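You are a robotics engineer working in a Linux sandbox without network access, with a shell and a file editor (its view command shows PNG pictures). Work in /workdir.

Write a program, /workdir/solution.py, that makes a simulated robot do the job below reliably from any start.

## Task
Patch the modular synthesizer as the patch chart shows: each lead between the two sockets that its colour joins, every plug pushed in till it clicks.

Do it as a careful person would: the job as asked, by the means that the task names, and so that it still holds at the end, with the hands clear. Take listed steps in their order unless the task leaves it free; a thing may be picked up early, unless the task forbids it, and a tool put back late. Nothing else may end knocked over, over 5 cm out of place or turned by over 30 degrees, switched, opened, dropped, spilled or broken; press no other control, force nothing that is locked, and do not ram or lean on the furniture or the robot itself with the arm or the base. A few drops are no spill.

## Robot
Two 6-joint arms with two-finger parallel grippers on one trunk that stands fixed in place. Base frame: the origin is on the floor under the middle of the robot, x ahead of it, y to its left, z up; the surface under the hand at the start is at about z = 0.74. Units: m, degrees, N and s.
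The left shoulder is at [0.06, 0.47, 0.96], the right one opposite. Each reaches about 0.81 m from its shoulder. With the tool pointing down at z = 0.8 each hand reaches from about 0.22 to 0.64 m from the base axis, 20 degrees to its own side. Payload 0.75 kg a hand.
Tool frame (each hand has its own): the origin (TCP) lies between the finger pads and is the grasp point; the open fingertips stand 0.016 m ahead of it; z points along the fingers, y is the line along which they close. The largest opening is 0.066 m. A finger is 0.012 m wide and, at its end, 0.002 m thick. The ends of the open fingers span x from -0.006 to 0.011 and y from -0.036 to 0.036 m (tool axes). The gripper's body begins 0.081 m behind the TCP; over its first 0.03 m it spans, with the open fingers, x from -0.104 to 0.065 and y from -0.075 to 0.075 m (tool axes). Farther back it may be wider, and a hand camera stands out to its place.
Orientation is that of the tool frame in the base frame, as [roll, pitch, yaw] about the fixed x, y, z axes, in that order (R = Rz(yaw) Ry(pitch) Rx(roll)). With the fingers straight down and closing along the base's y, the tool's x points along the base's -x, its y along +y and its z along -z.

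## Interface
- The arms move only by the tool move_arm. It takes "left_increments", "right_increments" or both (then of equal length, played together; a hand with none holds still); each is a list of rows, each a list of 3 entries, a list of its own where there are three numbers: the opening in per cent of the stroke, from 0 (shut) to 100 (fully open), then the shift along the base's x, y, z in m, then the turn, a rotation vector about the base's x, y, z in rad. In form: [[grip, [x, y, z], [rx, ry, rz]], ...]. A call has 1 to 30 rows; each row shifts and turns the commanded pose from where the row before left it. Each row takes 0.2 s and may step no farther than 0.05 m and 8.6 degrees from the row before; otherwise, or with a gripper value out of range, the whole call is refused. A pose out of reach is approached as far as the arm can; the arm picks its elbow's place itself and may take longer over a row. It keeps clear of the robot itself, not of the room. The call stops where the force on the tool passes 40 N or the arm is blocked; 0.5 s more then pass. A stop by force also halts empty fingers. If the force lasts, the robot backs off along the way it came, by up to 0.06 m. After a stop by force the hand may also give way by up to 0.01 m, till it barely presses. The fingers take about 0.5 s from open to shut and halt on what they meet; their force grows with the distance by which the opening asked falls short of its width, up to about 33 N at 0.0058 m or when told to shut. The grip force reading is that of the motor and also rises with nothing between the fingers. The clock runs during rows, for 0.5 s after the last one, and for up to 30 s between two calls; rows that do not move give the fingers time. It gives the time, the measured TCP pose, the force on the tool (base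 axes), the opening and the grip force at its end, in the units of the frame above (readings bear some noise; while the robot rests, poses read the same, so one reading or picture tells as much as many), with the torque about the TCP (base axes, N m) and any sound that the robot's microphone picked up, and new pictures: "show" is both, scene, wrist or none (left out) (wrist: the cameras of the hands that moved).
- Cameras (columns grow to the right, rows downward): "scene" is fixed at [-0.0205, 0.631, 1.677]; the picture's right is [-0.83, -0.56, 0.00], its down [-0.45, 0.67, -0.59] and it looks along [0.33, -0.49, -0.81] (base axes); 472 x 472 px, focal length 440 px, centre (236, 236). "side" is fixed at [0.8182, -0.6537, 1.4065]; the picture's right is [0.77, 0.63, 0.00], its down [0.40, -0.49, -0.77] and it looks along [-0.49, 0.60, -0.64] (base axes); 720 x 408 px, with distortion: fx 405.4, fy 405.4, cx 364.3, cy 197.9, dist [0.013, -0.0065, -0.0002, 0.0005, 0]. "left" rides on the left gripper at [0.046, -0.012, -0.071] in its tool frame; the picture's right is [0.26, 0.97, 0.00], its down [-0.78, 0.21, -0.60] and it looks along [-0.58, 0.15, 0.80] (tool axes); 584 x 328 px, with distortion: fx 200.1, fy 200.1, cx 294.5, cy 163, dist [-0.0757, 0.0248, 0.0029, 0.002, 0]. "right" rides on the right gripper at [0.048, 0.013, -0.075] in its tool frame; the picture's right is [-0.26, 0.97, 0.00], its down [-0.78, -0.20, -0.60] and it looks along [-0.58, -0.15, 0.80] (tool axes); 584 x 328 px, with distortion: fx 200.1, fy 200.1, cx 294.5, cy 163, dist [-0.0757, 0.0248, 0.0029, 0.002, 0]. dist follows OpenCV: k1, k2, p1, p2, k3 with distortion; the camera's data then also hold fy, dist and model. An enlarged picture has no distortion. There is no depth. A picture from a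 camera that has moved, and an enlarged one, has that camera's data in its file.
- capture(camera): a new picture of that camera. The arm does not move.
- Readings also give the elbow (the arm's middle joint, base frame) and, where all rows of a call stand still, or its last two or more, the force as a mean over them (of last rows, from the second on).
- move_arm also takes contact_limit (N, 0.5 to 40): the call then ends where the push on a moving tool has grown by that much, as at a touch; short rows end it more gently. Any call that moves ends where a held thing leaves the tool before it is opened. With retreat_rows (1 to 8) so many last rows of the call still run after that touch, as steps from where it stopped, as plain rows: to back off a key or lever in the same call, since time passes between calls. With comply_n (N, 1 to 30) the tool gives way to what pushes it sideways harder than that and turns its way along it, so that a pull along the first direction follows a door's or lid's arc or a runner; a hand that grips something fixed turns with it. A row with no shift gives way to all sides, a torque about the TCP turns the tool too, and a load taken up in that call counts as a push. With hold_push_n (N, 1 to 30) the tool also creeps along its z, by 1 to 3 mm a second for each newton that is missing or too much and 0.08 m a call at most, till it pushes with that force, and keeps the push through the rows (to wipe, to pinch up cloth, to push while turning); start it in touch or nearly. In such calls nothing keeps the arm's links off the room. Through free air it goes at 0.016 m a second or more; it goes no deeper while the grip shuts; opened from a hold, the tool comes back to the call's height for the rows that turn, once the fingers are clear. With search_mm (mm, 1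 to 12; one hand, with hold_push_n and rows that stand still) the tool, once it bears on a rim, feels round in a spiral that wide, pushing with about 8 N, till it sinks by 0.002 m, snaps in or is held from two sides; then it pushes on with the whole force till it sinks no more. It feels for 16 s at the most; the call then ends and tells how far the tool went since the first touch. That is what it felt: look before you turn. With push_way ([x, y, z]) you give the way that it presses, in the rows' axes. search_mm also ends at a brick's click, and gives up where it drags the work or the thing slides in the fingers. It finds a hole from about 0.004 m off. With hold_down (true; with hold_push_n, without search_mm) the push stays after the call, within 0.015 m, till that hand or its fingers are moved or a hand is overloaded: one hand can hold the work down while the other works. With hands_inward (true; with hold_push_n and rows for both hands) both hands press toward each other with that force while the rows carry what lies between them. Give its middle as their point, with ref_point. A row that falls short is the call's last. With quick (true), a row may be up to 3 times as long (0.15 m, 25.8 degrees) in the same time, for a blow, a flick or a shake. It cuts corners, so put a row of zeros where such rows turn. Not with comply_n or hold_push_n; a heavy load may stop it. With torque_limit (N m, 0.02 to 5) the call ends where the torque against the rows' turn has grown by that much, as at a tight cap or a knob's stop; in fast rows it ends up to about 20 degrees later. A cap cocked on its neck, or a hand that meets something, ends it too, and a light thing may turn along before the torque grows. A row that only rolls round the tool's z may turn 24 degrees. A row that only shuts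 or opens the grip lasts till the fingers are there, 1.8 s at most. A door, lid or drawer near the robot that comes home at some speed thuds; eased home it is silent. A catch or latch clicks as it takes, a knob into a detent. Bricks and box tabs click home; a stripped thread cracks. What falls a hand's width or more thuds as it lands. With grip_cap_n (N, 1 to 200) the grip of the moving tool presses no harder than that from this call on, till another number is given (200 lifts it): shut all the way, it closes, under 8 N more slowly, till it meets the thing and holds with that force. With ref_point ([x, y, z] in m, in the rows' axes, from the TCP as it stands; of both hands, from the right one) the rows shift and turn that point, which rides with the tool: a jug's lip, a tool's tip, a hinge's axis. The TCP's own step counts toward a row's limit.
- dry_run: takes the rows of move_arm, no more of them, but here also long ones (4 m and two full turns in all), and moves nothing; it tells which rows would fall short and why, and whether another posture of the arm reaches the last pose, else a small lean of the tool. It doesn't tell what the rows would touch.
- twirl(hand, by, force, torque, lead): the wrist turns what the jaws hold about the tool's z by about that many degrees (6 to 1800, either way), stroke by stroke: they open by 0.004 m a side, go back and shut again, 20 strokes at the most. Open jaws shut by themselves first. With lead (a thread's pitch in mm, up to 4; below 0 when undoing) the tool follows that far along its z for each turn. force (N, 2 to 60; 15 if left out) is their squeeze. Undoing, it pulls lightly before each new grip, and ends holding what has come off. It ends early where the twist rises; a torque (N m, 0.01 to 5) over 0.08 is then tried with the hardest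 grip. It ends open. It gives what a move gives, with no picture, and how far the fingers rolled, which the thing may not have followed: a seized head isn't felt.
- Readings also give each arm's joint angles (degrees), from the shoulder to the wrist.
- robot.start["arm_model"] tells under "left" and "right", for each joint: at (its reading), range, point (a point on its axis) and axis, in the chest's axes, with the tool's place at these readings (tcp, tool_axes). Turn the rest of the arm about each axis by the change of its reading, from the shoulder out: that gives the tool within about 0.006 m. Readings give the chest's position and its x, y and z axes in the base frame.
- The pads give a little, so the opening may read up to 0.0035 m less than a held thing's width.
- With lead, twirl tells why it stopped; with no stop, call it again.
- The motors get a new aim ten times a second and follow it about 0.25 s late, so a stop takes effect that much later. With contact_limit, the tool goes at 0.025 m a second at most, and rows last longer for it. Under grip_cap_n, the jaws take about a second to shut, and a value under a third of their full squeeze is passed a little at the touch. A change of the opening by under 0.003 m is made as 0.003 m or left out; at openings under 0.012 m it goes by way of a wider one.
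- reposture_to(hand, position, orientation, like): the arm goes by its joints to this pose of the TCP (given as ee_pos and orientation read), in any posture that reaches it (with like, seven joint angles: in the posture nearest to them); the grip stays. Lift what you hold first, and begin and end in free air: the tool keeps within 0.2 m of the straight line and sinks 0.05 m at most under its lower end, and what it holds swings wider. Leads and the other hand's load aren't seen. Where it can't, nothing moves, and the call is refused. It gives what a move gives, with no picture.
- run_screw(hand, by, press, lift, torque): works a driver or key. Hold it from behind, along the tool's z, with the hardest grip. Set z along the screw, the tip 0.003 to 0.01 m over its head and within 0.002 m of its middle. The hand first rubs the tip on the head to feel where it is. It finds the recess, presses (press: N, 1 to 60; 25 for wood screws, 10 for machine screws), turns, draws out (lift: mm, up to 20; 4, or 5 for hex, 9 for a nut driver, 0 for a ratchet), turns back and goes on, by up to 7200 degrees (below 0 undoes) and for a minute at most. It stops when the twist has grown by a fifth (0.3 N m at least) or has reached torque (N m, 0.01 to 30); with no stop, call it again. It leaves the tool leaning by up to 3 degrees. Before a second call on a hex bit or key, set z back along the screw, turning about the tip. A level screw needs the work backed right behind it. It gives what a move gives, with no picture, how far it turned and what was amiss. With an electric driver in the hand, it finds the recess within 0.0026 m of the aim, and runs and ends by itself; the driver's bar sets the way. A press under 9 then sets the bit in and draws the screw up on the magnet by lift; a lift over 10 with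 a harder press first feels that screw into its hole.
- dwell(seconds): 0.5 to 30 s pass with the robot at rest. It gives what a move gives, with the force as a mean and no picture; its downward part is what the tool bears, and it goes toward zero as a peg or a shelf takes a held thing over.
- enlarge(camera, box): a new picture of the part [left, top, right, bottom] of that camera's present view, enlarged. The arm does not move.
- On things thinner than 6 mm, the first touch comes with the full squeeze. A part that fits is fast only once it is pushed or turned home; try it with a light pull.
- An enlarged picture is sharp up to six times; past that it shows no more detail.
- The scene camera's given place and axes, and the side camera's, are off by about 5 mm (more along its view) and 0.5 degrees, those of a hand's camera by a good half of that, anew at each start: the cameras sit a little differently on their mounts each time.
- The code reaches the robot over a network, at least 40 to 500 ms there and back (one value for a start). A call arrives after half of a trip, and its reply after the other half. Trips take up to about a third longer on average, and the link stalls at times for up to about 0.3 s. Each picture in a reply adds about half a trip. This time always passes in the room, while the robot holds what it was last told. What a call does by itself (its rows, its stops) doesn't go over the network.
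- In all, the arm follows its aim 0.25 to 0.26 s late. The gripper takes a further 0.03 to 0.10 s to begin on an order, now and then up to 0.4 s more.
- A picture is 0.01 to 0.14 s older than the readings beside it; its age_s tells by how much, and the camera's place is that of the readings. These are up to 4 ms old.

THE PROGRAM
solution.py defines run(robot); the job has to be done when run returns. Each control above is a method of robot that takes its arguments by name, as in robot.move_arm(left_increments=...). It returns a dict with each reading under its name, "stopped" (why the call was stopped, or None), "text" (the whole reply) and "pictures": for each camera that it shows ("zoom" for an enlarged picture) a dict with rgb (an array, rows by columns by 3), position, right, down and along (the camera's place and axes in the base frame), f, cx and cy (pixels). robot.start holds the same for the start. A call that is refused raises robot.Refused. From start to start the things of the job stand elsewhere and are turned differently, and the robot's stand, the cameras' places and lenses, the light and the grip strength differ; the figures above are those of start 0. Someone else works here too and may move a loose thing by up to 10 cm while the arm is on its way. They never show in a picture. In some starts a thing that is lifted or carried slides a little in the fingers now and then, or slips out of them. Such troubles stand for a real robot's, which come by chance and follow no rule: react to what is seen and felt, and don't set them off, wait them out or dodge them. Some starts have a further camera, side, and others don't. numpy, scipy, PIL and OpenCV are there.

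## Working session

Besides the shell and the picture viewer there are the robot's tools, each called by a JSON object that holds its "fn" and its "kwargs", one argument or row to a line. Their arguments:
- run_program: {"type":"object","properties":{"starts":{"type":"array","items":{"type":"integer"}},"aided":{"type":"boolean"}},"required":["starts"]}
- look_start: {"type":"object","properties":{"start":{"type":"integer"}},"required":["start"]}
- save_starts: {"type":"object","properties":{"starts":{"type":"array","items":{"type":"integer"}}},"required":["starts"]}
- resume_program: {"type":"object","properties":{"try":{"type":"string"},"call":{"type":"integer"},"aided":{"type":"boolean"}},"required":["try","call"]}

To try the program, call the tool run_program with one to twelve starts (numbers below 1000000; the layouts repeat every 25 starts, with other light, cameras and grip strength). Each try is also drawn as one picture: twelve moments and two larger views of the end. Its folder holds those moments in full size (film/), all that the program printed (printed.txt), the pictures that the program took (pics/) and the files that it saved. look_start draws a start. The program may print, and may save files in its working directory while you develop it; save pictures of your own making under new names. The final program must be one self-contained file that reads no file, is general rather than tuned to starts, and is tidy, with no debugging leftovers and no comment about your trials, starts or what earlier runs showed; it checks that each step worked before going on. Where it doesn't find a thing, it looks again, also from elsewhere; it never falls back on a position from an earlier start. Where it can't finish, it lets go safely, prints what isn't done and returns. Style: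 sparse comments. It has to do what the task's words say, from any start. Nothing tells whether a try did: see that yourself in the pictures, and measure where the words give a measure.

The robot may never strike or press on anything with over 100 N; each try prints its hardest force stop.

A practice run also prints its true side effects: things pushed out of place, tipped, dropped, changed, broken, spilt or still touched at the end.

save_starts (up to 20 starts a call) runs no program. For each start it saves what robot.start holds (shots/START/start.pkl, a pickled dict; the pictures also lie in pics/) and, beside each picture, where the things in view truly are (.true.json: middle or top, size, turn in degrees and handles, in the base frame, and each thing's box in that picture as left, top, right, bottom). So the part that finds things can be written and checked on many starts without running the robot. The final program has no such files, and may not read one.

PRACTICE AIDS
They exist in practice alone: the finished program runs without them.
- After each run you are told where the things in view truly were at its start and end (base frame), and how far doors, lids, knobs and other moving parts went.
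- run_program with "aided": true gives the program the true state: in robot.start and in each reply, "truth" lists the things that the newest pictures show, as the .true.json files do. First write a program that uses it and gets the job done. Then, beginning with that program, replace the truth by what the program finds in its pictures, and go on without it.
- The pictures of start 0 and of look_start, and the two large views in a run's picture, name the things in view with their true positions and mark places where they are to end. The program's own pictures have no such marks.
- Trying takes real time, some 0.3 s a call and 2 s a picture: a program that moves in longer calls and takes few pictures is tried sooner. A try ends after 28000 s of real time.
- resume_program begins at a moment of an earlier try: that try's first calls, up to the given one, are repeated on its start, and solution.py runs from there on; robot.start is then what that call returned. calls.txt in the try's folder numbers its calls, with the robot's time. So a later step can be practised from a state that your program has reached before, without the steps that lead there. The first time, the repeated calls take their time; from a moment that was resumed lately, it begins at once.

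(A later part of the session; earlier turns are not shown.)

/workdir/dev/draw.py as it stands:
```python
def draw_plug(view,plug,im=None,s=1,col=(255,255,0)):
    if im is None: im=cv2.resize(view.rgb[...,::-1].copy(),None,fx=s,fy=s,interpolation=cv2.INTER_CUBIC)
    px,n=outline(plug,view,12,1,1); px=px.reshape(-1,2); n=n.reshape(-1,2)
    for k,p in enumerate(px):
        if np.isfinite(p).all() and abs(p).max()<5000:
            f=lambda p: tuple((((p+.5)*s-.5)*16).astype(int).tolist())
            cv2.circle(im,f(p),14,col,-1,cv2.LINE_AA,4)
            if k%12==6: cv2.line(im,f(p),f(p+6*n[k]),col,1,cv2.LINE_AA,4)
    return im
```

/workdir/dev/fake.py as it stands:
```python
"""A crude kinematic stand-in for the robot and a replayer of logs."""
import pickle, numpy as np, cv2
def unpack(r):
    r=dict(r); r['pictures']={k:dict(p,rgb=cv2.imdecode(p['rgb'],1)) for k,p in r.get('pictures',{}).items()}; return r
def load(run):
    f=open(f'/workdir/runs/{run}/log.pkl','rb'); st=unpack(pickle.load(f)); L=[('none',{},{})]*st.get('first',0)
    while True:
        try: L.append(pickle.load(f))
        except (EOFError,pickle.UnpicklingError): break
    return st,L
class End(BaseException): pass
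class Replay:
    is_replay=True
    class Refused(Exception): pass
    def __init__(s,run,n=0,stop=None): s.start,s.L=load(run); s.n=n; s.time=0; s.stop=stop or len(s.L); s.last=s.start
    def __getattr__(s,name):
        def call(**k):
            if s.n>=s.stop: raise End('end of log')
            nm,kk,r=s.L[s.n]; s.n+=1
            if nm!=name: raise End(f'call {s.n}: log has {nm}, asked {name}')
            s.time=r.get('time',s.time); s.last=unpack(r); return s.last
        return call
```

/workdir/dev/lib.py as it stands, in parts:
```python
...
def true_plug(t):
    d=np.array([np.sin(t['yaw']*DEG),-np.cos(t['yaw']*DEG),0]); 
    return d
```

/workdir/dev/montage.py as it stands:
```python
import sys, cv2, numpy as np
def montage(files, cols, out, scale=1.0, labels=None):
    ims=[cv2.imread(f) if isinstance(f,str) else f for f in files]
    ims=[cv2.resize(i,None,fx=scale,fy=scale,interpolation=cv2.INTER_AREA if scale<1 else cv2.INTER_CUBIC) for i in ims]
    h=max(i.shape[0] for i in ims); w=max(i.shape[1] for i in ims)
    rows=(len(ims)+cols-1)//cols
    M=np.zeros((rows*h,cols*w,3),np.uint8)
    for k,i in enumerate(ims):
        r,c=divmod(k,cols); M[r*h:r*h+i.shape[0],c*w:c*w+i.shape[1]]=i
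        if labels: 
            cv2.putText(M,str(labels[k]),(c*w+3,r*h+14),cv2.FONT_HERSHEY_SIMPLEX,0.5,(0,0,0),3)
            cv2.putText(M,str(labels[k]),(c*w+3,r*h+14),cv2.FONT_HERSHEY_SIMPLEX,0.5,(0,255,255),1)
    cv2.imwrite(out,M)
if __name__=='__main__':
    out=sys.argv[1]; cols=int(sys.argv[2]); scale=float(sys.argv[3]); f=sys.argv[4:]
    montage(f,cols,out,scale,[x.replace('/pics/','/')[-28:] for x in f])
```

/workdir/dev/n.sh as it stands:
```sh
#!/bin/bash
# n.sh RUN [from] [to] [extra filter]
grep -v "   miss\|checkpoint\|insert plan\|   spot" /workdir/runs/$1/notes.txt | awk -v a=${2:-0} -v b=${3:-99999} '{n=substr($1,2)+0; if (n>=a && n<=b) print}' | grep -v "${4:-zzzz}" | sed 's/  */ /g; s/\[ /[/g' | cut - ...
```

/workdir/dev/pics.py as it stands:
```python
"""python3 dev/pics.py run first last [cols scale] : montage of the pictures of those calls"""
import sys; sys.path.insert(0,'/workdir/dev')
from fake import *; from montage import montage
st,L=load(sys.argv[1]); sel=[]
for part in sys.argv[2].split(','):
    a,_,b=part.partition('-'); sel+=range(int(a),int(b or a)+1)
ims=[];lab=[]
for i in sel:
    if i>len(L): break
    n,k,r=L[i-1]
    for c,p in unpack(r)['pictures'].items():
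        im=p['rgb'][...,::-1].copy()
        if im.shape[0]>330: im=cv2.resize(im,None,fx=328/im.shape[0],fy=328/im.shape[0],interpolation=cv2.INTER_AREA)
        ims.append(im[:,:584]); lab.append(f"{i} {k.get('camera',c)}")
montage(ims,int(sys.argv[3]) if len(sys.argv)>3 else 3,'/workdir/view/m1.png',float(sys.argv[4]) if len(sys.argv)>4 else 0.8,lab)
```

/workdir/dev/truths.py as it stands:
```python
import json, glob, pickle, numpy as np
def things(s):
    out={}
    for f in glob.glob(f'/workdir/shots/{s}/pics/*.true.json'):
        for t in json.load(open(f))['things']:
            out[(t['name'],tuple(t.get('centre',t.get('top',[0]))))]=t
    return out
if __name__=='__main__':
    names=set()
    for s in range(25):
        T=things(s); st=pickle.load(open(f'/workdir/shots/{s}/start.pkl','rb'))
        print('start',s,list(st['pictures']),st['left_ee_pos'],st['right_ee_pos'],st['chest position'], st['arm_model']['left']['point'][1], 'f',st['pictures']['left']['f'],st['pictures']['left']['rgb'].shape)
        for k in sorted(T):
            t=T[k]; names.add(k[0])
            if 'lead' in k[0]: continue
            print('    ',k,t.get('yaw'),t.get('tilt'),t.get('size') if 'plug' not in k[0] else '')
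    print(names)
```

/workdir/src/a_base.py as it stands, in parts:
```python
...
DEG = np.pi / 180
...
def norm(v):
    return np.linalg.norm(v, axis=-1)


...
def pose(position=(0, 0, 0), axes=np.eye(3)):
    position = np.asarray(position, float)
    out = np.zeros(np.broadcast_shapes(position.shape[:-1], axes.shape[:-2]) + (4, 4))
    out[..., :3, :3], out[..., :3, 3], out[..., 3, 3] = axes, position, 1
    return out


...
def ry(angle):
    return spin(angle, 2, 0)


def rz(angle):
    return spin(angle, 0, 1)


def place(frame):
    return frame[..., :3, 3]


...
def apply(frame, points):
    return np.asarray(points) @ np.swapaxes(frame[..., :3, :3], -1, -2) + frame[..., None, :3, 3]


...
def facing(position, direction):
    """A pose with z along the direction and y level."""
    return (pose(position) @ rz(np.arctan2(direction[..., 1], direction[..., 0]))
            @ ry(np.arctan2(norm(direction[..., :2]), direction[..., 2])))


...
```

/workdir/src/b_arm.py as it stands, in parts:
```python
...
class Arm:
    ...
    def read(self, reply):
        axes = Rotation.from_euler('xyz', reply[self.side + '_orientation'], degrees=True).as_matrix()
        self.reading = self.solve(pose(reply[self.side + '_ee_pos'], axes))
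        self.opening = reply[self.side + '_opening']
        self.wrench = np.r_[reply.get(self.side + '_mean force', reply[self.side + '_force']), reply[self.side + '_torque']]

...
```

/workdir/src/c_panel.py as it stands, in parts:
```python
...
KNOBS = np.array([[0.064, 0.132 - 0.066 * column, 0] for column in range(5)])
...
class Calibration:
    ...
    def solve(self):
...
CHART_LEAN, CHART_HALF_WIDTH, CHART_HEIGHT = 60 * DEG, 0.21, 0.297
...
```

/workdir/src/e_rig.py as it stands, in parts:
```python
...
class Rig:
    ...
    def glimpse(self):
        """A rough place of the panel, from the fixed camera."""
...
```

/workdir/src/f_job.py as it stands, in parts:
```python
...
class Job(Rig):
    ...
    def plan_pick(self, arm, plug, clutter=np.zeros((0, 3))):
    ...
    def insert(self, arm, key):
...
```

```bash
cd /workdir; for r in 015_start11 015_start4 015_start0 015_start13; do echo $r; ls -l --time-style=+%H:%M:%S -tr runs/$r/state_* runs/$r/log.pkl runs/$r/film.png | awk '{printf "%s %s; ", $6, $7}' | sed 's#runs/[^/]*/##g'; echo; done; python3 dev/pics.py 015_start11 40,47,60,62,77,83,87,89,93,148 4 0.8
```

```text
015_start11
00:00:00 film.png; 01:37:43 state_25.pkl; 01:38:14 state_36.pkl; 01:39:17 state_47.pkl; 01:41:04 state_59.pkl; 01:43:03 state_73.pkl; 01:43:49 state_83.pkl; 01:44:30 state_86.pkl; 01:49:35 state_129.pkl; 01:49:51 state_131.pkl; 01:55:48 state_177.pkl; 01:56:06 state_179.pkl; 02:04:42 log.pkl; 
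015_start4
00:00:00 film.png; 01:37:46 state_25.pkl; 01:38:22 state_38.pkl; 01:39:27 state_48.pkl; 01:40:01 state_50.pkl; 01:40:14 state_52.pkl; 01:40:25 log.pkl; 
015_start0
00:00:00 film.png; 01:37:51 state_27.pkl; 01:38:16 state_36.pkl; 01:39:13 state_47.pkl; 01:40:45 state_59.pkl; 01:40:46 state_60.pkl; 01:41:04 log.pkl; 
015_start13
00:00:00 film.png; 01:37:59 state_25.pkl; 01:39:44 state_57.pkl; 01:41:04 state_67.pkl; 01:43:57 state_83.pkl; 01:46:25 state_97.pkl; 01:47:11 state_108.pkl; 01:47:39 state_111.pkl; 01:49:40 state_125.pkl; 01:50:13 state_135.pkl; 01:51:35 state_146.pkl; 01:53:33 state_159.pkl; 01:53:56 state_163.pkl; 01:54:18 state_166.pkl; 01:54:28 state_168.pkl; 01:54:51 state_171.pkl; 01:55:01 log.pkl; 
```

View /workdir/view/m1.png

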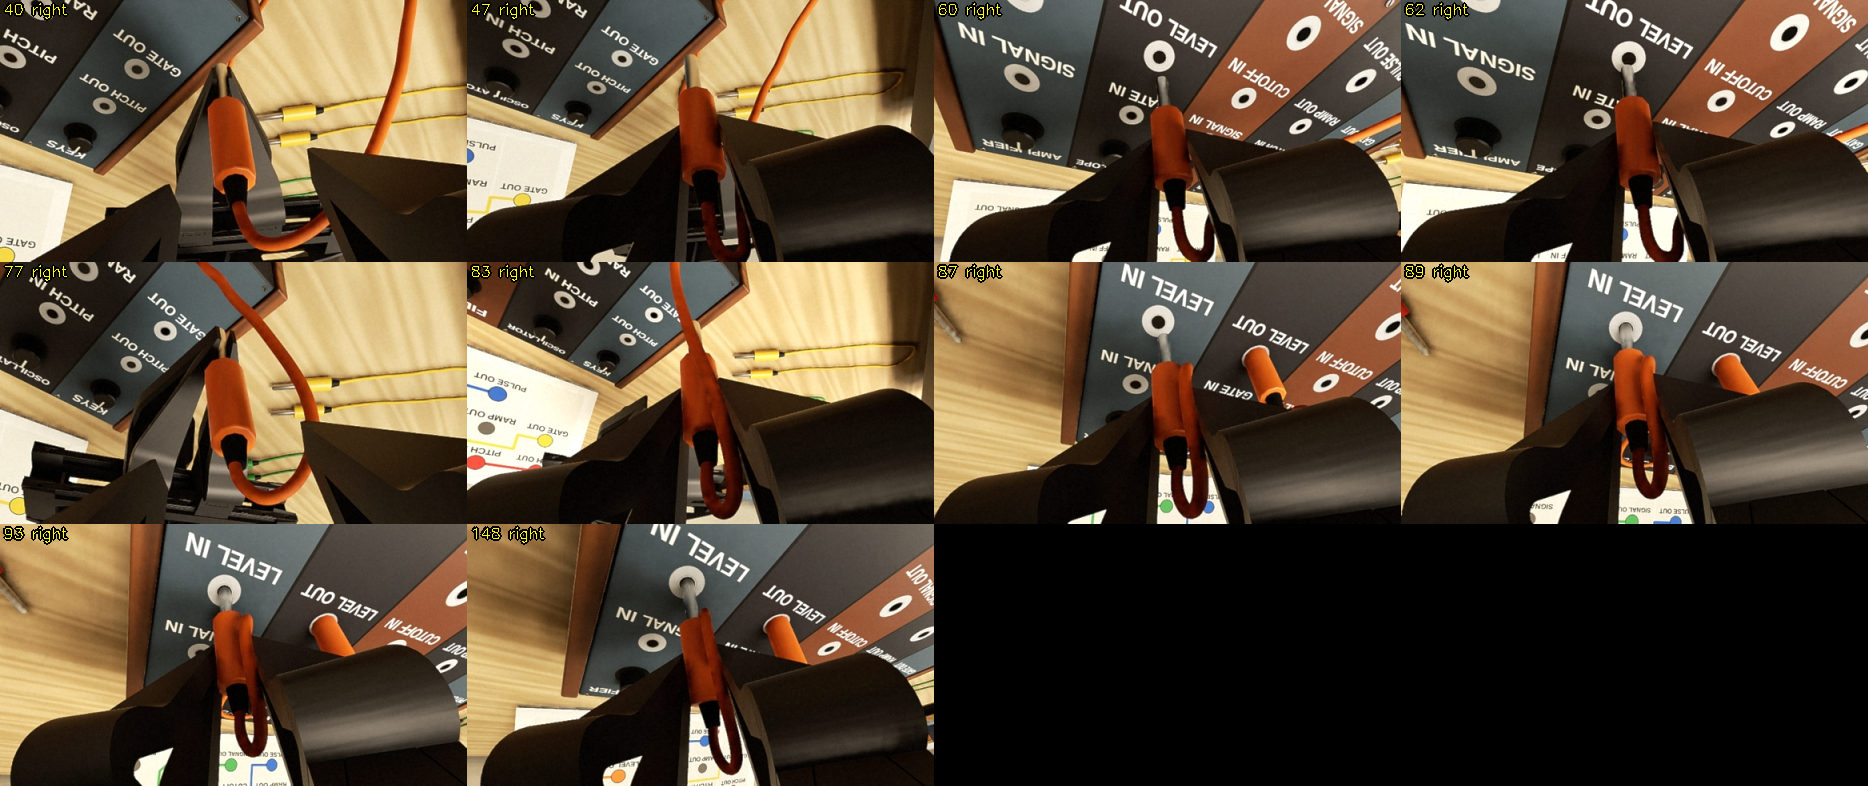

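```bash
cd /workdir; dev/n.sh 015_start4 38 60 "pick plan"; echo; dev/n.sh 015_start0 47 70 "pick plan"; echo; dev/n.sh 015_start13 25 180 "pick plan\|press\|in hand"; ls runs/015_start13/*.jpg runs/015_start11/*.jpg
```

```text
[38 118s] in hand left [29.52 -0.21 -8.24] -47.56 0.81 change [-1.14 0.2 -1.51] [-0.81 3.87 -0.03] 0.93 4.80
[38 118s] handover plan [325.8 -1.1 902.89] [1.69 2.84 -60.62 -60.1 ] 2.00 [-43.62 47.56 73.76 -55.43 61.23 -75.86] [59.12 38.94 70.02 4.39 52.03 -2.59]
[40 124s] in hand left [30.1 0.04 -8.67] -49.16 -0.27 change [-1.92 -0.09 -2.19] [0.27 2.27 0.01] 1.01 4.80
[40 124s] in hand left [30.19 -0.07 -9.08] -49.08 -0.32 change [-0.21 -0.24 -0.34] [0.32 0.07 0. ] 1.01 4.80
[42 129s] taker sees [2.67 0.85 0.8 ] [-0.53 -0.83 0. ] 1.05
[44 132s] at handover [1.17 0.39 -0.77] [-4.8 -7.9 1.9] [1.3 -1.3 -0.9]
[45 134s] gripped 14.00 [3.79 -0.4 8.57]
[48 137s] in hand right [2.91 0.02 8.52] 17.98 1.63 change [-0.8 0.01 -0.33] [-1.64 -0.77 0.01] 1.02 13.70
[49 143s] TROUBLE the orange plug cannot be reached
[51 145s] TROUBLE the orange plug cannot be reached
[53 147s] TROUBLE the orange plug cannot be reached
[54 147s] Traceback (most recent call last):

[50 138s] close [539.28 291.7 747.53] 739.16 [0.91 0.41 0.01] 0.95
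[53 142s] at pick [0.37 0.98 -0.02] [-8.9 3.2 1.8]
[54 143s] gripped 4.90 [38.06 -0.91 5.46]
[56 145s] in hand left [38.78 0.15 5.69] -85.28 0.03 change [0.44 0.17 -0.7 ] [-0.03 0.25 -0. ] 1.02 4.90
[56 145s] stand by [316.62 215.67 906.27] [11.13 -8.46 -19.24] 0.13
[59 155s] TROUBLE the right hand lost the plug
[60 155s] handover plan [327.78 143.71 916.76] [9.29 -4.21 -51.91 -64.38] 0.25 [-22.23 49.69 89.4 -68.02 89.46 -41.36] [66.78 59.45 34.51 -1.54 53.6 3.35]
[62 158s] in hand left [32.28 -2.19 7.87] -92.60 3.04 change [-2.28 -0.37 5.64] [-3.06 -7.06 0.19] 0.35 4.90
[62 158s] in hand left [27.77 -1.69 7.66] -96.98 2.10 change [-2.18 -0.64 4.41] [-2.11 -4.37 0.08] 0.23 4.90
[62 158s] in hand left [28.74 -1.8 7.56] -99.11 2.17 change [-1.1 -0.89 -0.99] [-2.17 -2.14 0.04] 0.30 4.90
[62 158s] in hand left [29.55 -2.04 8.12] -102.13 2.51 change [-0.87 -0.96 -0.94] [-2.51 -3.01 0.07] 0.34 4.90
[62 158s] TROUBLE the plug was not seen in the left hand
[63 158s] Traceback (most recent call last):

[25 102s] chart [0.71 0.05 0.74] {'red': [(0, 0), (1, 0)], 'orange': [(3, 1), (4, 1)], 'yellow': [(0, 1), (3, 0)], 'green': [(2, 2), (4, 0)], 'blue': [(1, 2), (2, 0)]}
[51 181s] close [406.49 354.89 746.14] 738.67 [0.84 0.55 0.02] 0.94
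[54 187s] at pick [1.72 0.34 0.99] [-5.9 0.7 4. ]
[55 188s] gripped 4.80 [36.93 -0.52 7.4 ]
[57 190s] handover plan [350.34 165.81 945.13] [15.47 -10.48 -41.98 -73.16] 0.31 [-20.72 50.43 75.31 -56.33 100.46 -50.52] [65.54 58.7 34.87 -0.19 43.27 -7.33]
[61 203s] taker sees [0.36 -0.86 -1.69] [0.14 1.07 0. ] 1.03
[63 208s] at handover [0.31 -0.71 -1.12] [-5.9 -12.6 -0.3] [-3.7 2.5 1.1]
[64 209s] gripped 13.70 [5.09 0.76 8.73]
[74 236s] close [358.5 348.38 745.96] 738.67 [0.38 0.92 0.01] 1.07
[77 242s] at pick [-0.66 -0.55 0.24] [-0.6 1.3 10.6]
[78 243s] gripped 4.80 [39.2 0.56 11.09]
[80 245s] stand by [361.67 284.59 921.58] [11.9 -11.06 -31.34] 0.11
[84 255s] ring [-0.11 -0.24 0. ] 0.8666667 tip [-0.25 0.32 13.92]
[86 258s] ring [-0.45 -0.36 0. ] 0.81666666 tip [-0.1 0.26 4.1 ]
[87 261s] down [0.07 0.7 28.37] [-8. -9.2 0.3]
[93 282s] # None ['heard: snap']
[97 288s] handover plan [345.1 176.63 957.12] [18.69 -9.03 -47.58 -71.7 ] 0.38 [-17.73 47.08 83.06 -60.71 99.28 -50.26] [65.89 59.07 33.01 1.71 42.38 -5.65]
[101 297s] taker sees [0.8 -0.51 -2.13] [-0.31 0.36 -0. ] 0.73
[104 303s] at handover [-4.55 2.14 -2.42] [0.2 0.7 1.5] [3.8 -1.4 -2.6]
[105 304s] gripped 13.30 [10.01 -2.14 9.97]
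[112 320s] ring [0.07 0.36 0. ] 0.81666666 tip [-0.87 -0.88 13.47]
[114 323s] ring [-0.22 -0.1 0. ] 0.8 tip [0.74 -2.02 -0.88]
[115 325s] down [-0.48 -0.46 24.01] [7.1 8.5 -3.4]
[121 346s] # None ['heard: snap']
[129 362s] close [528.58 540.68 745.63] 738.67 [0.95 0.3 0.01] 1.11
[132 368s] at pick [1.19 -0.45 1.34] [-9.3 -1.9 5.1]
[133 370s] gripped 4.80 [36.98 0.23 5.25]
[135 372s] handover plan [352.86 201.22 922.24] [15.6 -8.93 -54.02 -69.61] 0.82 [-14.37 44.81 89.47 -57.66 89.38 -43.42] [66.62 64.8 31.48 -1.17 32.79 -1.93]
[139 385s] taker sees [0.77 -0.91 -2.36] [-0.52 0.28 -0. ] 1.14
[142 391s] at handover [2.1 1.57 1.14] [3.3 12.1 0.1] [3.1 -0.5 -2.1]
[143 392s] gripped 13.70 [3.79 -1.55 6.21]
[150 408s] close [441.02 470.67 748.62] 738.67 [0.55 0.82 -0.15] 1.19
[153 415s] at pick [-1.14 -2.21 0.77] [1.4 0.1 5.3]
[154 416s] gripped 4.80 [37.44 1.97 7.13]
[156 419s] stand by [349. 288.4 928.1] [4.01 -4.73 -29.27] 0.08
[160 428s] ring [-0.07 0.05 0. ] 1.0 tip [2.09 0.4 17.58]
[162 431s] TROUBLE the plug was not seen in the right hand
[163 431s] stand by [355.24 282.47 926.41] [6.64 -6.09 -28.33] 0.08
[167 440s] TROUBLE the plug was not seen in the right hand
[168 440s] stand by [354.83 284.71 919.8 ] [6.43 -5.13 -29.18] 0.08
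[172 448s] TROUBLE the plug was not seen in the right hand
[173 448s] Traceback (most recent call last):
runs/015_start11/snap_073_side.jpg
runs/015_start11/snap_129_side.jpg
runs/015_start11/snap_177_side.jpg
runs/015_start11/snap_233_side.jpg
runs/015_start13/snap_097_side.jpg
runs/015_start13/snap_125_side.jpg
runs/015_start13/snap_163_side.jpg
runs/015_start13/snap_168_side.jpg
runs/015_start13/snap_173_side.jpg
```

```bash
cd /workdir; python3 dev/pics.py 015_start13 61,84,97,101,108,112,114,125,139,160,162,163 4 0.75; cp view/m1.png view/m2.png;  python3 dev/pics.py 015_start0 40,47,56,59,60,62 4 0.75; cp view/m1.png view/m3.png; python3 dev/pics.py 015_start4 27-54 4 0.75; python3 - <<'E'
import cv2,numpy as np
a,b=cv2.imread('view/m3.png'),cv2.imread('view/m1.png'); cv2.imwrite('view/m1.png',np.vstack([a,b]))
E
```

```text
(no output)
```

View /workdir/view/m2.png

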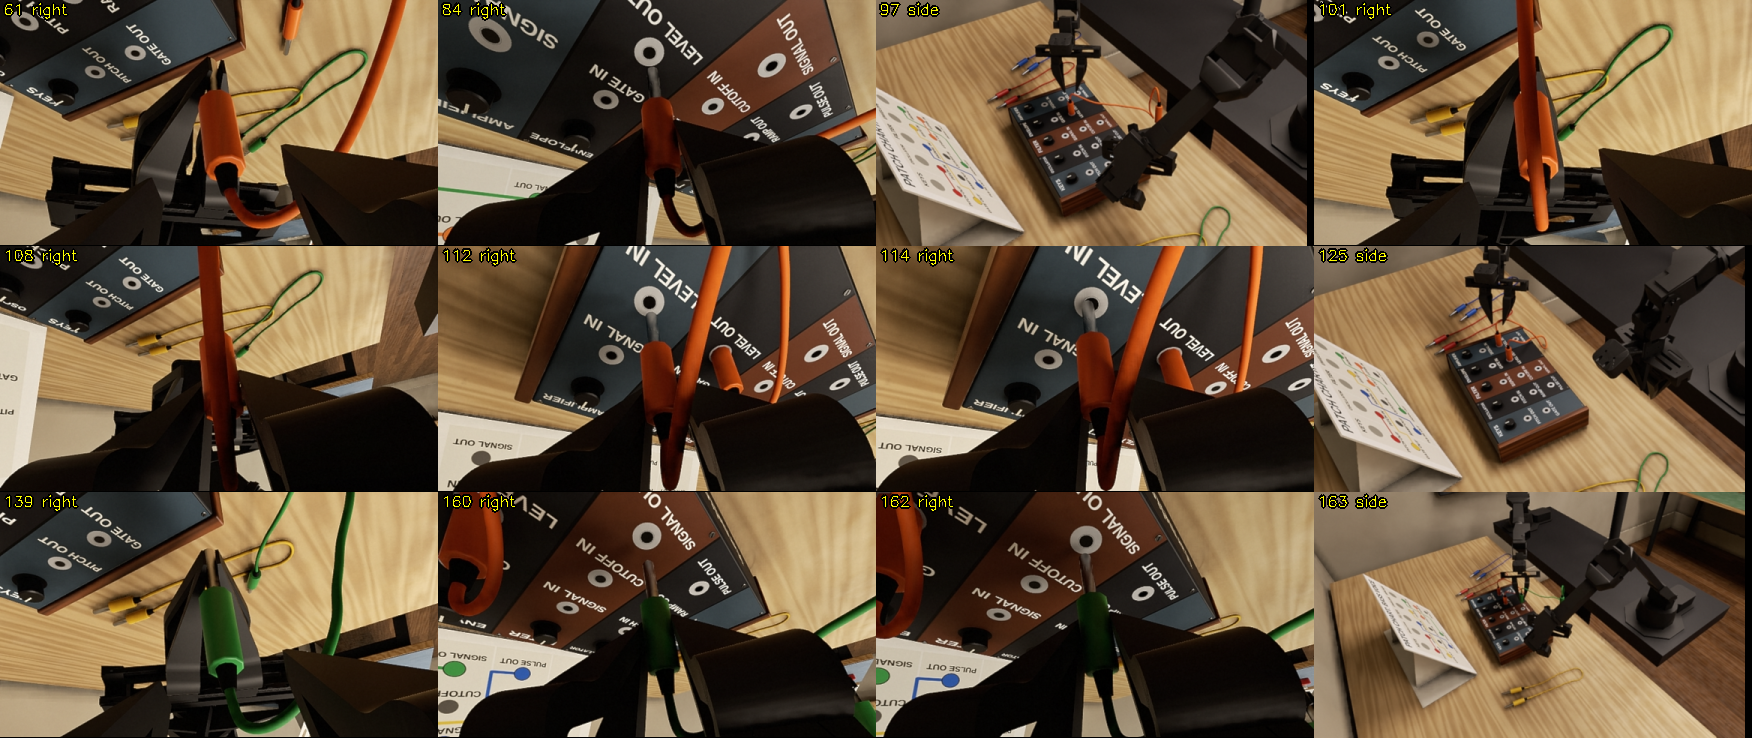

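View /workdir/view/m1.png

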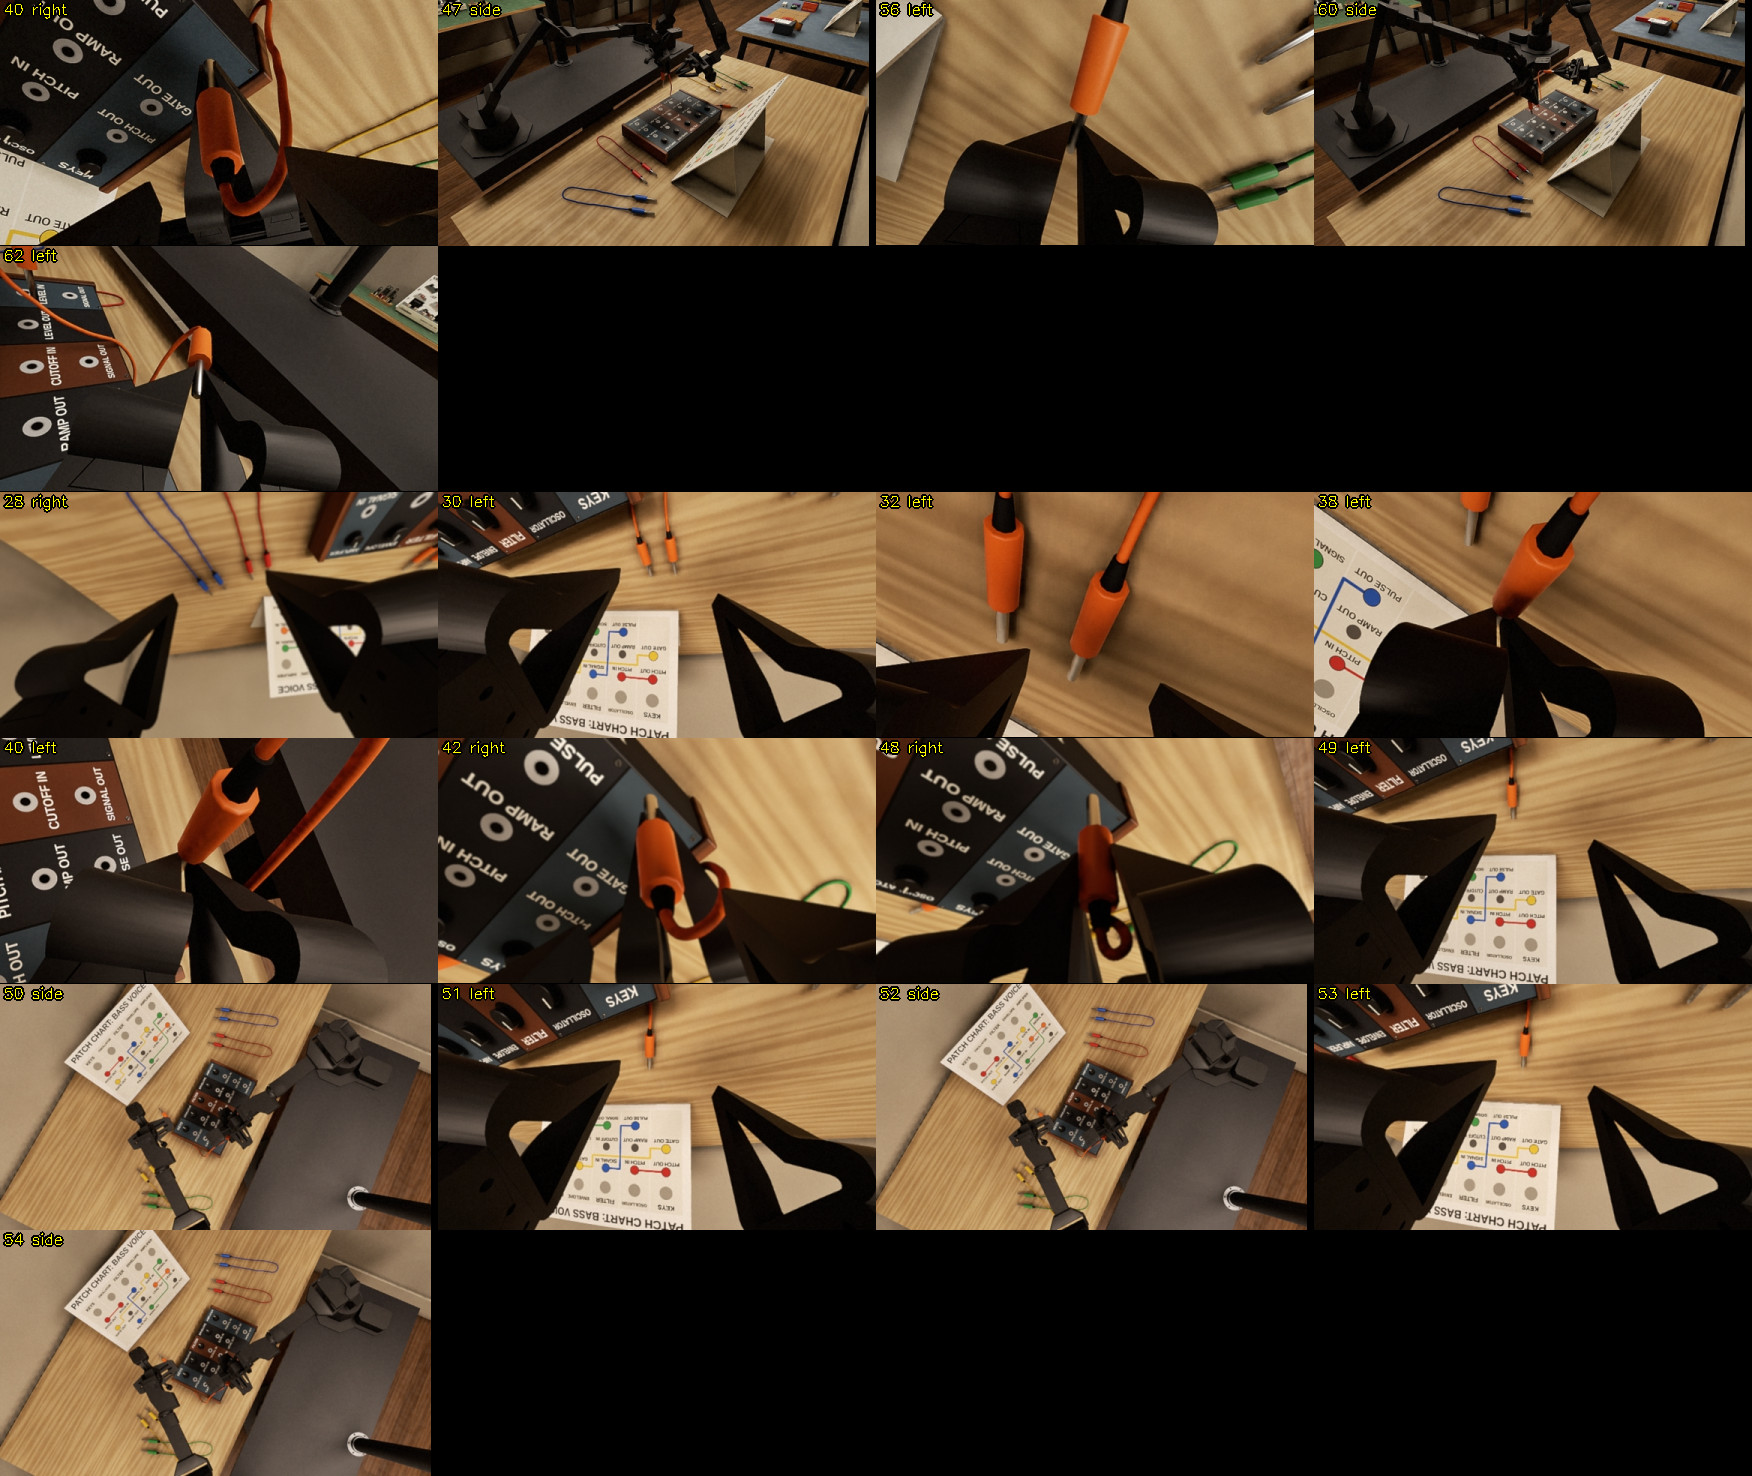

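```bash
cd /workdir; dev/n.sh 015_start0 38 50; echo; dev/n.sh 015_start4 26 38; dev/n.sh 015_start4 49 49; dev/n.sh 015_start13 25 50 | head; grep "   spot" runs/015_start13/notes.txt | head -20 | cut -c1-120; dev/n.sh 015_start13 160 162
```

```text
[38 116s] in hand left [36.2 0.19 -1.45] -72.28 0.19 change [-1.01 0.3 -1.32] [-0.19 1.21 -0. ] 1.04 4.90
[40 121s] taker sees [0.79 -0.74 -0.19] [0.37 -0.2 -0. ] 0.92
[42 124s] at handover [0.08 1.04 -0.2 ] [-4.2 -10.5 -0.3] [0.7 0.6 1.3]
[43 126s] gripped 14.20 [5.15 -1.03 7.89]
[46 129s] in hand right [8.02 1.72 13.53] 22.99 -0.52 change [0.51 1.72 6.31] [0.52 0.66 0. ] 0.05 2.50
[46 129s] in hand right [9.25 1.35 19.52] 21.48 -0.73 change [-1.03 1.44 5.99] [0.73 -1.5 -0.01] 0.09 2.50
[46 129s] in hand right [11.2 -0.49 23.84] 15.42 1.14 change [1.58 -0.75 4.8 ] [-1.14 -6.06 0.06] 0.05 2.50
[46 129s] in hand right [19.1 0.6 24.74] 31.94 0.13 change [2.47 0.56 3.68] [-0.14 16.52 -0.02] 0.37 2.50
[46 129s] TROUBLE the plug was not seen in the right hand
[48 135s] pick plan [-0.05 -85.54] [10.11 33.58] 0.02 0.20 0 [-18.53 61.67 58.19 3.02 57.38 -44.51]
[50 138s] close [539.28 291.7 747.53] 739.16 [0.91 0.41 0.01] 0.95
[50 138s] pick plan [-0. -85.34] [8.15 34.86] 0.02 0.15 0 [-18.93 60.89 59.83 4.49 55.43 -45.74]

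[30 106s] pick plan [-25.79 -60.2 ] [28.28 10.37] 0.03 8.20 0 [-35.17 78.2 30.49 -11.06 33.15 -26.9 ]
[30 106s] pick plan [41.96 -63.83] [12. 10.57] 0.03 28.36 0 [39.66 96.64 -2.21 7.4 35.28 53.45]
[30 106s] pick plan [-17.38 -57.42] [17.19 10.51] 0.03 3.25 0 [-33.85 77.15 32.63 -0.2 35.08 -30.93]
[30 106s] pick plan [48.9 -60.81] [23.9 11.5] 0.03 38.19 0 [41.91 97.41 -7.16 7.22 28.74 59.57]
[32 110s] close [631.77 78.34 747.5 ] 740.02 [0.99 -0.13 0.03] 1.14
[32 110s] pick plan [-21.74 -51.53] [13.12 30.35] 0.01 2.50 3 [-33.5 77.57 37. 3.4 20.4 -35.89]
[35 115s] at pick [-2.87 -1.16 -0.89] [-9.9 7.8 3.6]
[36 117s] gripped 4.80 [30.32 1.37 -4.92]
[38 118s] in hand left [29.52 -0.21 -8.24] -47.56 0.81 change [-1.14 0.2 -1.51] [-0.81 3.87 -0.03] 0.93 4.80
[38 118s] handover plan [325.8 -1.1 902.89] [1.69 2.84 -60.62 -60.1 ] 2.00 [-43.62 47.56 73.76 -55.43 61.23 -75.86] [59.12 38.94 70.02 4.39 52.03 -2.59]
[49 143s] pick plan [-8.72 -56.17] [12.02 10.48] 0.03 24.00 0 [-39.01 93.24 -2.57 0.8 53.04 -17.28]
[49 143s] TROUBLE the orange plug cannot be reached
[25 102s] chart [0.71 0.05 0.74] {'red': [(0, 0), (1, 0)], 'orange': [(3, 1), (4, 1)], 'yellow': [(0, 1), (3, 0)], 'green': [(2, 2), (4, 0)], 'blue': [(1, 2), (2, 0)]}
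[49 177s] pick plan [0.06 -89.04] [10.13 33.95] 0.02 0.21 0 [-9.3 37.98 107.05 -0.16 35.16 -42.43]
[49 177s] pick plan [-0.01 -87.81] [10.06 34.05] 0.02 0.21 0 [-14.55 41.21 100.28 1.28 37.78 -48.54]
[26 104s]    spot yellow [624.52 434.1  745.91] [ 0.94 -0.35 -0.  ] 0.99
[26 104s]    spot yellow [608.75 392.16 745.87] [ 0.95 -0.31 -0.03] 0.85
[26 104s]    spot green [502.46 582.56 745.88] [ 0.85  0.52 -0.02] 1.16
[26 104s]    spot green [528.95 539.99 745.81] [ 0.95  0.3  -0.02] 1.14
[28 110s]    spot red [ 549.62 -196.43  746.06] [0.98 0.18 0.  ] 0.90
[28 110s]    spot red [ 542.4  -152.72  746.09] [ 0.98  0.2  -0.06] 0.94
[28 110s]    spot blue [ 425.38 -263.16  746.19] [ 0.93  0.36 -0.01] 0.88
[28 110s]    spot blue [ 425.36 -263.19  746.21] [ 0.93  0.36 -0.01] 0.88
[28 110s]    spot blue [ 425.42 -263.15  746.14] [ 0.93  0.35 -0.02] 0.88
[28 110s]    spot blue [ 441.95 -303.74  745.86] [0.93 0.36 0.01] 0.97
[28 110s]    spot blue [ 441.89 -303.77  745.93] [0.93 0.36 0.01] 0.98
[33 127s]    spot blue [ 425.58 -263.63  746.11] [ 0.93  0.36 -0.03] 0.82
[33 127s]    spot blue [ 442.36 -303.7   745.71] [ 0.94  0.35 -0.  ] 0.77
[35 132s]    spot orange [407.26 346.45 729.42] [ 0.81  0.28 -0.52] 0.40
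[35 132s]    spot orange [394.9  391.37 720.28] [ 0.45  0.11 -0.89] 0.60
[47 170s]    spot orange [396.6  378.18 757.29] [-0.1   0.86 -0.51] 0.73
[49 177s]    spot orange [383.17 391.01 745.86] [ 0.84  0.55 -0.02] 0.87
[49 177s]    spot orange [407.44 354.12 745.94] [ 0.84  0.54 -0.02] 0.87
[70 224s]    spot orange [353.03 362.04 766.71] [ 0.43 -0.18 -0.88] 0.45
[72 230s]    spot orange [359.5  346.92 745.76] [ 0.53  0.81 -0.25] 0.75
[160 428s] in hand right [2.85 -0.21 7.82] 33.52 0.36 change [-1.66 -0.2 0.84] [-0.36 0.44 -0. ] 0.65 13.70
[160 428s] in hand right [2.66 -0.27 8.17] 33.77 0.39 change [-0.34 -0.26 0.19] [-0.39 0.26 -0. ] 0.65 13.70
[160 428s] in hand right [2.65 -0.27 8.22] 33.79 0.40 change [-0.04 -0.27 0.04] [-0.4 0.02 -0. ] 0.65 13.70
[160 428s] in hand right [2.65 -0.27 8.24] 33.76 0.40 change [-0.01 -0.27 0.01] [-0.4 -0.03 0. ] 0.65 13.70
[160 428s] ring [-0.07 0.05 0. ] 1.0 tip [2.09 0.4 17.58]
[162 431s] in hand right [2.49 -0.27 8.07] 34.04 0.41 change [-0.04 -0.27 -0.23] [-0.41 0.28 -0. ] 0.54 13.70
[162 431s] in hand right [2.48 -0.26 8.07] 34.05 0.42 change [0. -0.26 -0.01] [-0.42 0.01 -0. ] 0.54 13.70
[162 431s] in hand right [2.48 -0.27 8.07] 34.06 0.42 change [0. -0.26 0. ] [-0.42 0. -0. ] 0.54 13.70
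[162 431s] in hand right [2.48 -0.26 8.06] 34.06 0.44 change [0. -0.25 -0.01] [-0.44 0. -0. ] 0.54 13.70
[162 431s] TROUBLE the plug was not seen in the right hand
```

```bash
cd /workdir; python3 - <<'E'
import sys; sys.path.insert(0,'dev')
from truths import *
import pickle
L=pickle.load(open('dev/layouts.pkl','rb'))
print(type(L)); 
k=list(L)[0] if isinstance(L,dict) else 0
print(L[k])
E
```

```text
<class 'dict'>
(np.float64(12.896636107034249), array([0.43235896, 0.02617256]), np.float64(-0.08726646259971647))
```

```bash
cd /workdir; cat > dev/lay.py <<'E'
from lib import *
from truths import things
class Stub:
    def __init__(s,st): s.start=st
def layout(s):
    T=things(s); st=pickle.load(open(f'/workdir/shots/{s}/start.pkl','rb'))
    J=Job(Stub(st)); P={}
    for (name,c),t in T.items():
        if name=='modular synthesizer': J.panel=pose([c[0],c[1],0.801])@rz((t['yaw']+90)*DEG)
        if name.endswith('plug'):
            d=true_plug(t); d*=np.sign(d[0]); P.setdefault(name.split()[0],[]).append(facing(np.array(c)-0.01*d,d))
    K={n.split()[1]:np.array(c) for (n,c),t in T.items() if n.endswith('knob')}
    if not any(n=='modular synthesizer' for n,c in T):
        idx={'keys':0,'oscillator':1,'filter':2,'envelope':3,'amplifier':4}; ks=list(K)
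        a=np.array([KNOBS[idx[k]][:2]@[1,1j] for k in ks]); b=np.array([K[k][:2]@[1,1j] for k in ks])
        g=np.vdot(a-a.mean(),b-b.mean()); g/=abs(g); o=b.mean()-g*a.mean(); J.panel=pose([o.real,o.imag,0.801])@rz(np.angle(g))
    for a in J.arms: a.reading=a.solve(pose(a.shoulder + [0.3, -0.04 * a.sign, 0]) @ ry(np.pi))
    ch=[t for (n,c),t in T.items() if 'chart' in n]
    J.chart=pose([0.95,0,0.74])@ry(-CHART_LEAN)
    return J,P,ch
if __name__=='__main__':
    for s in range(25):
        J,P,ch=layout(s); line=f'{s} panel {place(J.panel)[:2].round(2)} {np.arctan2(J.panel[1,0],J.panel[0,0])/DEG:.0f} sh {J.left.shoulder.round(2)}'
        for c in P:
            v=[min([J.plan_pick(a,p)[0] for a in J.arms if norm(place(p)-a.shoulder)<0.85]+[99]) for p in P[c]]
            if max(v)>0.6 or len(v)<2: line+=f' | {c} '+' '.join(f'{place(p)[:2].round(2)}:{x:.1f}' for p,x in zip(P[c],v))
        print(line,flush=True)
E
timeout 550 python3 dev/lay.py; python3 - <<'E'
import pickle
st=pickle.load(open('/workdir/shots/0/start.pkl','rb')); print(st['arm_model']['left']['range'])
E
```

```text
0 panel [nan nan] nan sh [0.06 0.47 0.96]
1 panel [ 0.5  -0.07] 9 sh [0.06 0.47 0.96]
2 panel [ 0.46 -0.  ] 5 sh [0.06 0.47 0.96]
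3 panel [nan nan] nan sh [0.06 0.47 0.96]
4 panel [nan nan] nan sh [0.06 0.47 0.96]
5 panel [ 0.5  -0.01] 13 sh [0.06 0.47 0.96]
6 panel [0.48 0.11] 6 sh [0.06 0.47 0.96] | blue [ 0.61 -0.12]:1.4 [ 0.59 -0.16]:0.3
7 panel [ 0.5  -0.05] -15 sh [0.06 0.47 0.96] | red [ 0.69 -0.25]:1.5 [ 0.67 -0.29]:0.4
8 panel [ 0.52 -0.1 ] 12 sh [0.06 0.47 0.96]
9 panel [nan nan] nan sh [0.06 0.47 0.96]
10 panel [nan nan] nan sh [0.06 0.47 0.96]
11 panel [0.45 0.01] 5 sh [0.06 0.47 0.96]
12 panel [nan nan] nan sh [0.06 0.47 0.96]
13 panel [nan nan] nan sh [0.06 0.47 0.96]
14 panel [nan nan] nan sh [0.06 0.47 0.96]
15 panel [nan nan] nan sh [0.06 0.47 0.96]
16 panel [0.53 0.06] 4 sh [0.06 0.47 0.96]
17 panel [nan nan] nan sh [0.06 0.47 0.96]
18 panel [nan nan] nan sh [0.06 0.47 0.96]
19 panel [nan nan] nan sh [0.06 0.47 0.96]
20 panel [0.5  0.05] -5 sh [0.06 0.47 0.96]
21 panel [nan nan] nan sh [0.06 0.47 0.96]
22 panel [nan nan] nan sh [0.06 0.47 0.96]
23 panel [nan nan] nan sh [0.06 0.47 0.96]
24 panel [nan nan] nan sh [0.06 0.47 0.96]
[[-175.0, 175.0], [-104.0, 70.0], [0.0, 0.0], [2.0, 178.0], [-175.0, 175.0], [-105.0, 126.0], [-175.0, 175.0]]/workdir/dev/lay.py:16: RuntimeWarning: invalid value encountered in scalar divide
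  g=np.vdot(a-a.mean(),b-b.mean()); g/=abs(g); o=b.mean()-g*a.mean(); J.panel=pose([o.real,o.imag,0.801])@rz(np.angle(g))
```

```bash
cd /workdir; python3 - <<'E'
s=open('dev/lay.py').read()
a=s.index("        idx={"); b=s.index("    for a in J.arms")
s=s[:a]+"""        J.call=lambda *a,**k: st; J.glimpse()
        idx={'keys':0,'oscillator':1,'filter':2,'envelope':3,'amplifier':4}; k=list(K)[0]
        J.panel[:2,3]+=(K[k]-apply(J.panel,KNOBS)[idx[k]])[:2]; del J.call
"""+s[b:]
open('dev/lay.py','w').write(s)
E
timeout 550 python3 dev/lay.py | sed 's/sh \[[^]]*\]//'
```

```text
0 panel [0.43 0.03] -5 
1 panel [ 0.5  -0.07] 9 
2 panel [ 0.46 -0.  ] 5 
3 panel [ 0.42 -0.08] 7 
4 panel [ 0.43 -0.09] -1  | orange [0.63 0.08]:2.3 [0.62 0.04]:7.1
5 panel [ 0.5  -0.01] 13 
6 panel [0.48 0.11] 6  | blue [ 0.61 -0.12]:1.4 [ 0.59 -0.16]:0.3
7 panel [ 0.5  -0.05] -15  | red [ 0.69 -0.25]:1.5 [ 0.67 -0.29]:0.4
8 panel [ 0.52 -0.1 ] 12 
9 panel [ 0.52 -0.11] 5 
10 panel [ 0.51 -0.  ] 0 
11 panel [0.45 0.01] 5 
12 panel [0.5  0.05] -3 
13 panel [0.48 0.11] -5 
14 panel [ 0.46 -0.1 ] 16 
15 panel [0.47 0.04] 15 
16 panel [0.53 0.06] 4 
17 panel [ 0.44 -0.11] -13 
18 panel [0.5  0.01] -13 
19 panel [ 0.47 -0.01] -16 
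20 panel [0.5  0.05] -5 
21 panel [ 0.43 -0.1 ] 21 
22 panel [0.48 0.01] -7 
23 panel [ 0.5  -0.08] 6 
24 panel [ 0.44 -0.09] -5 
```

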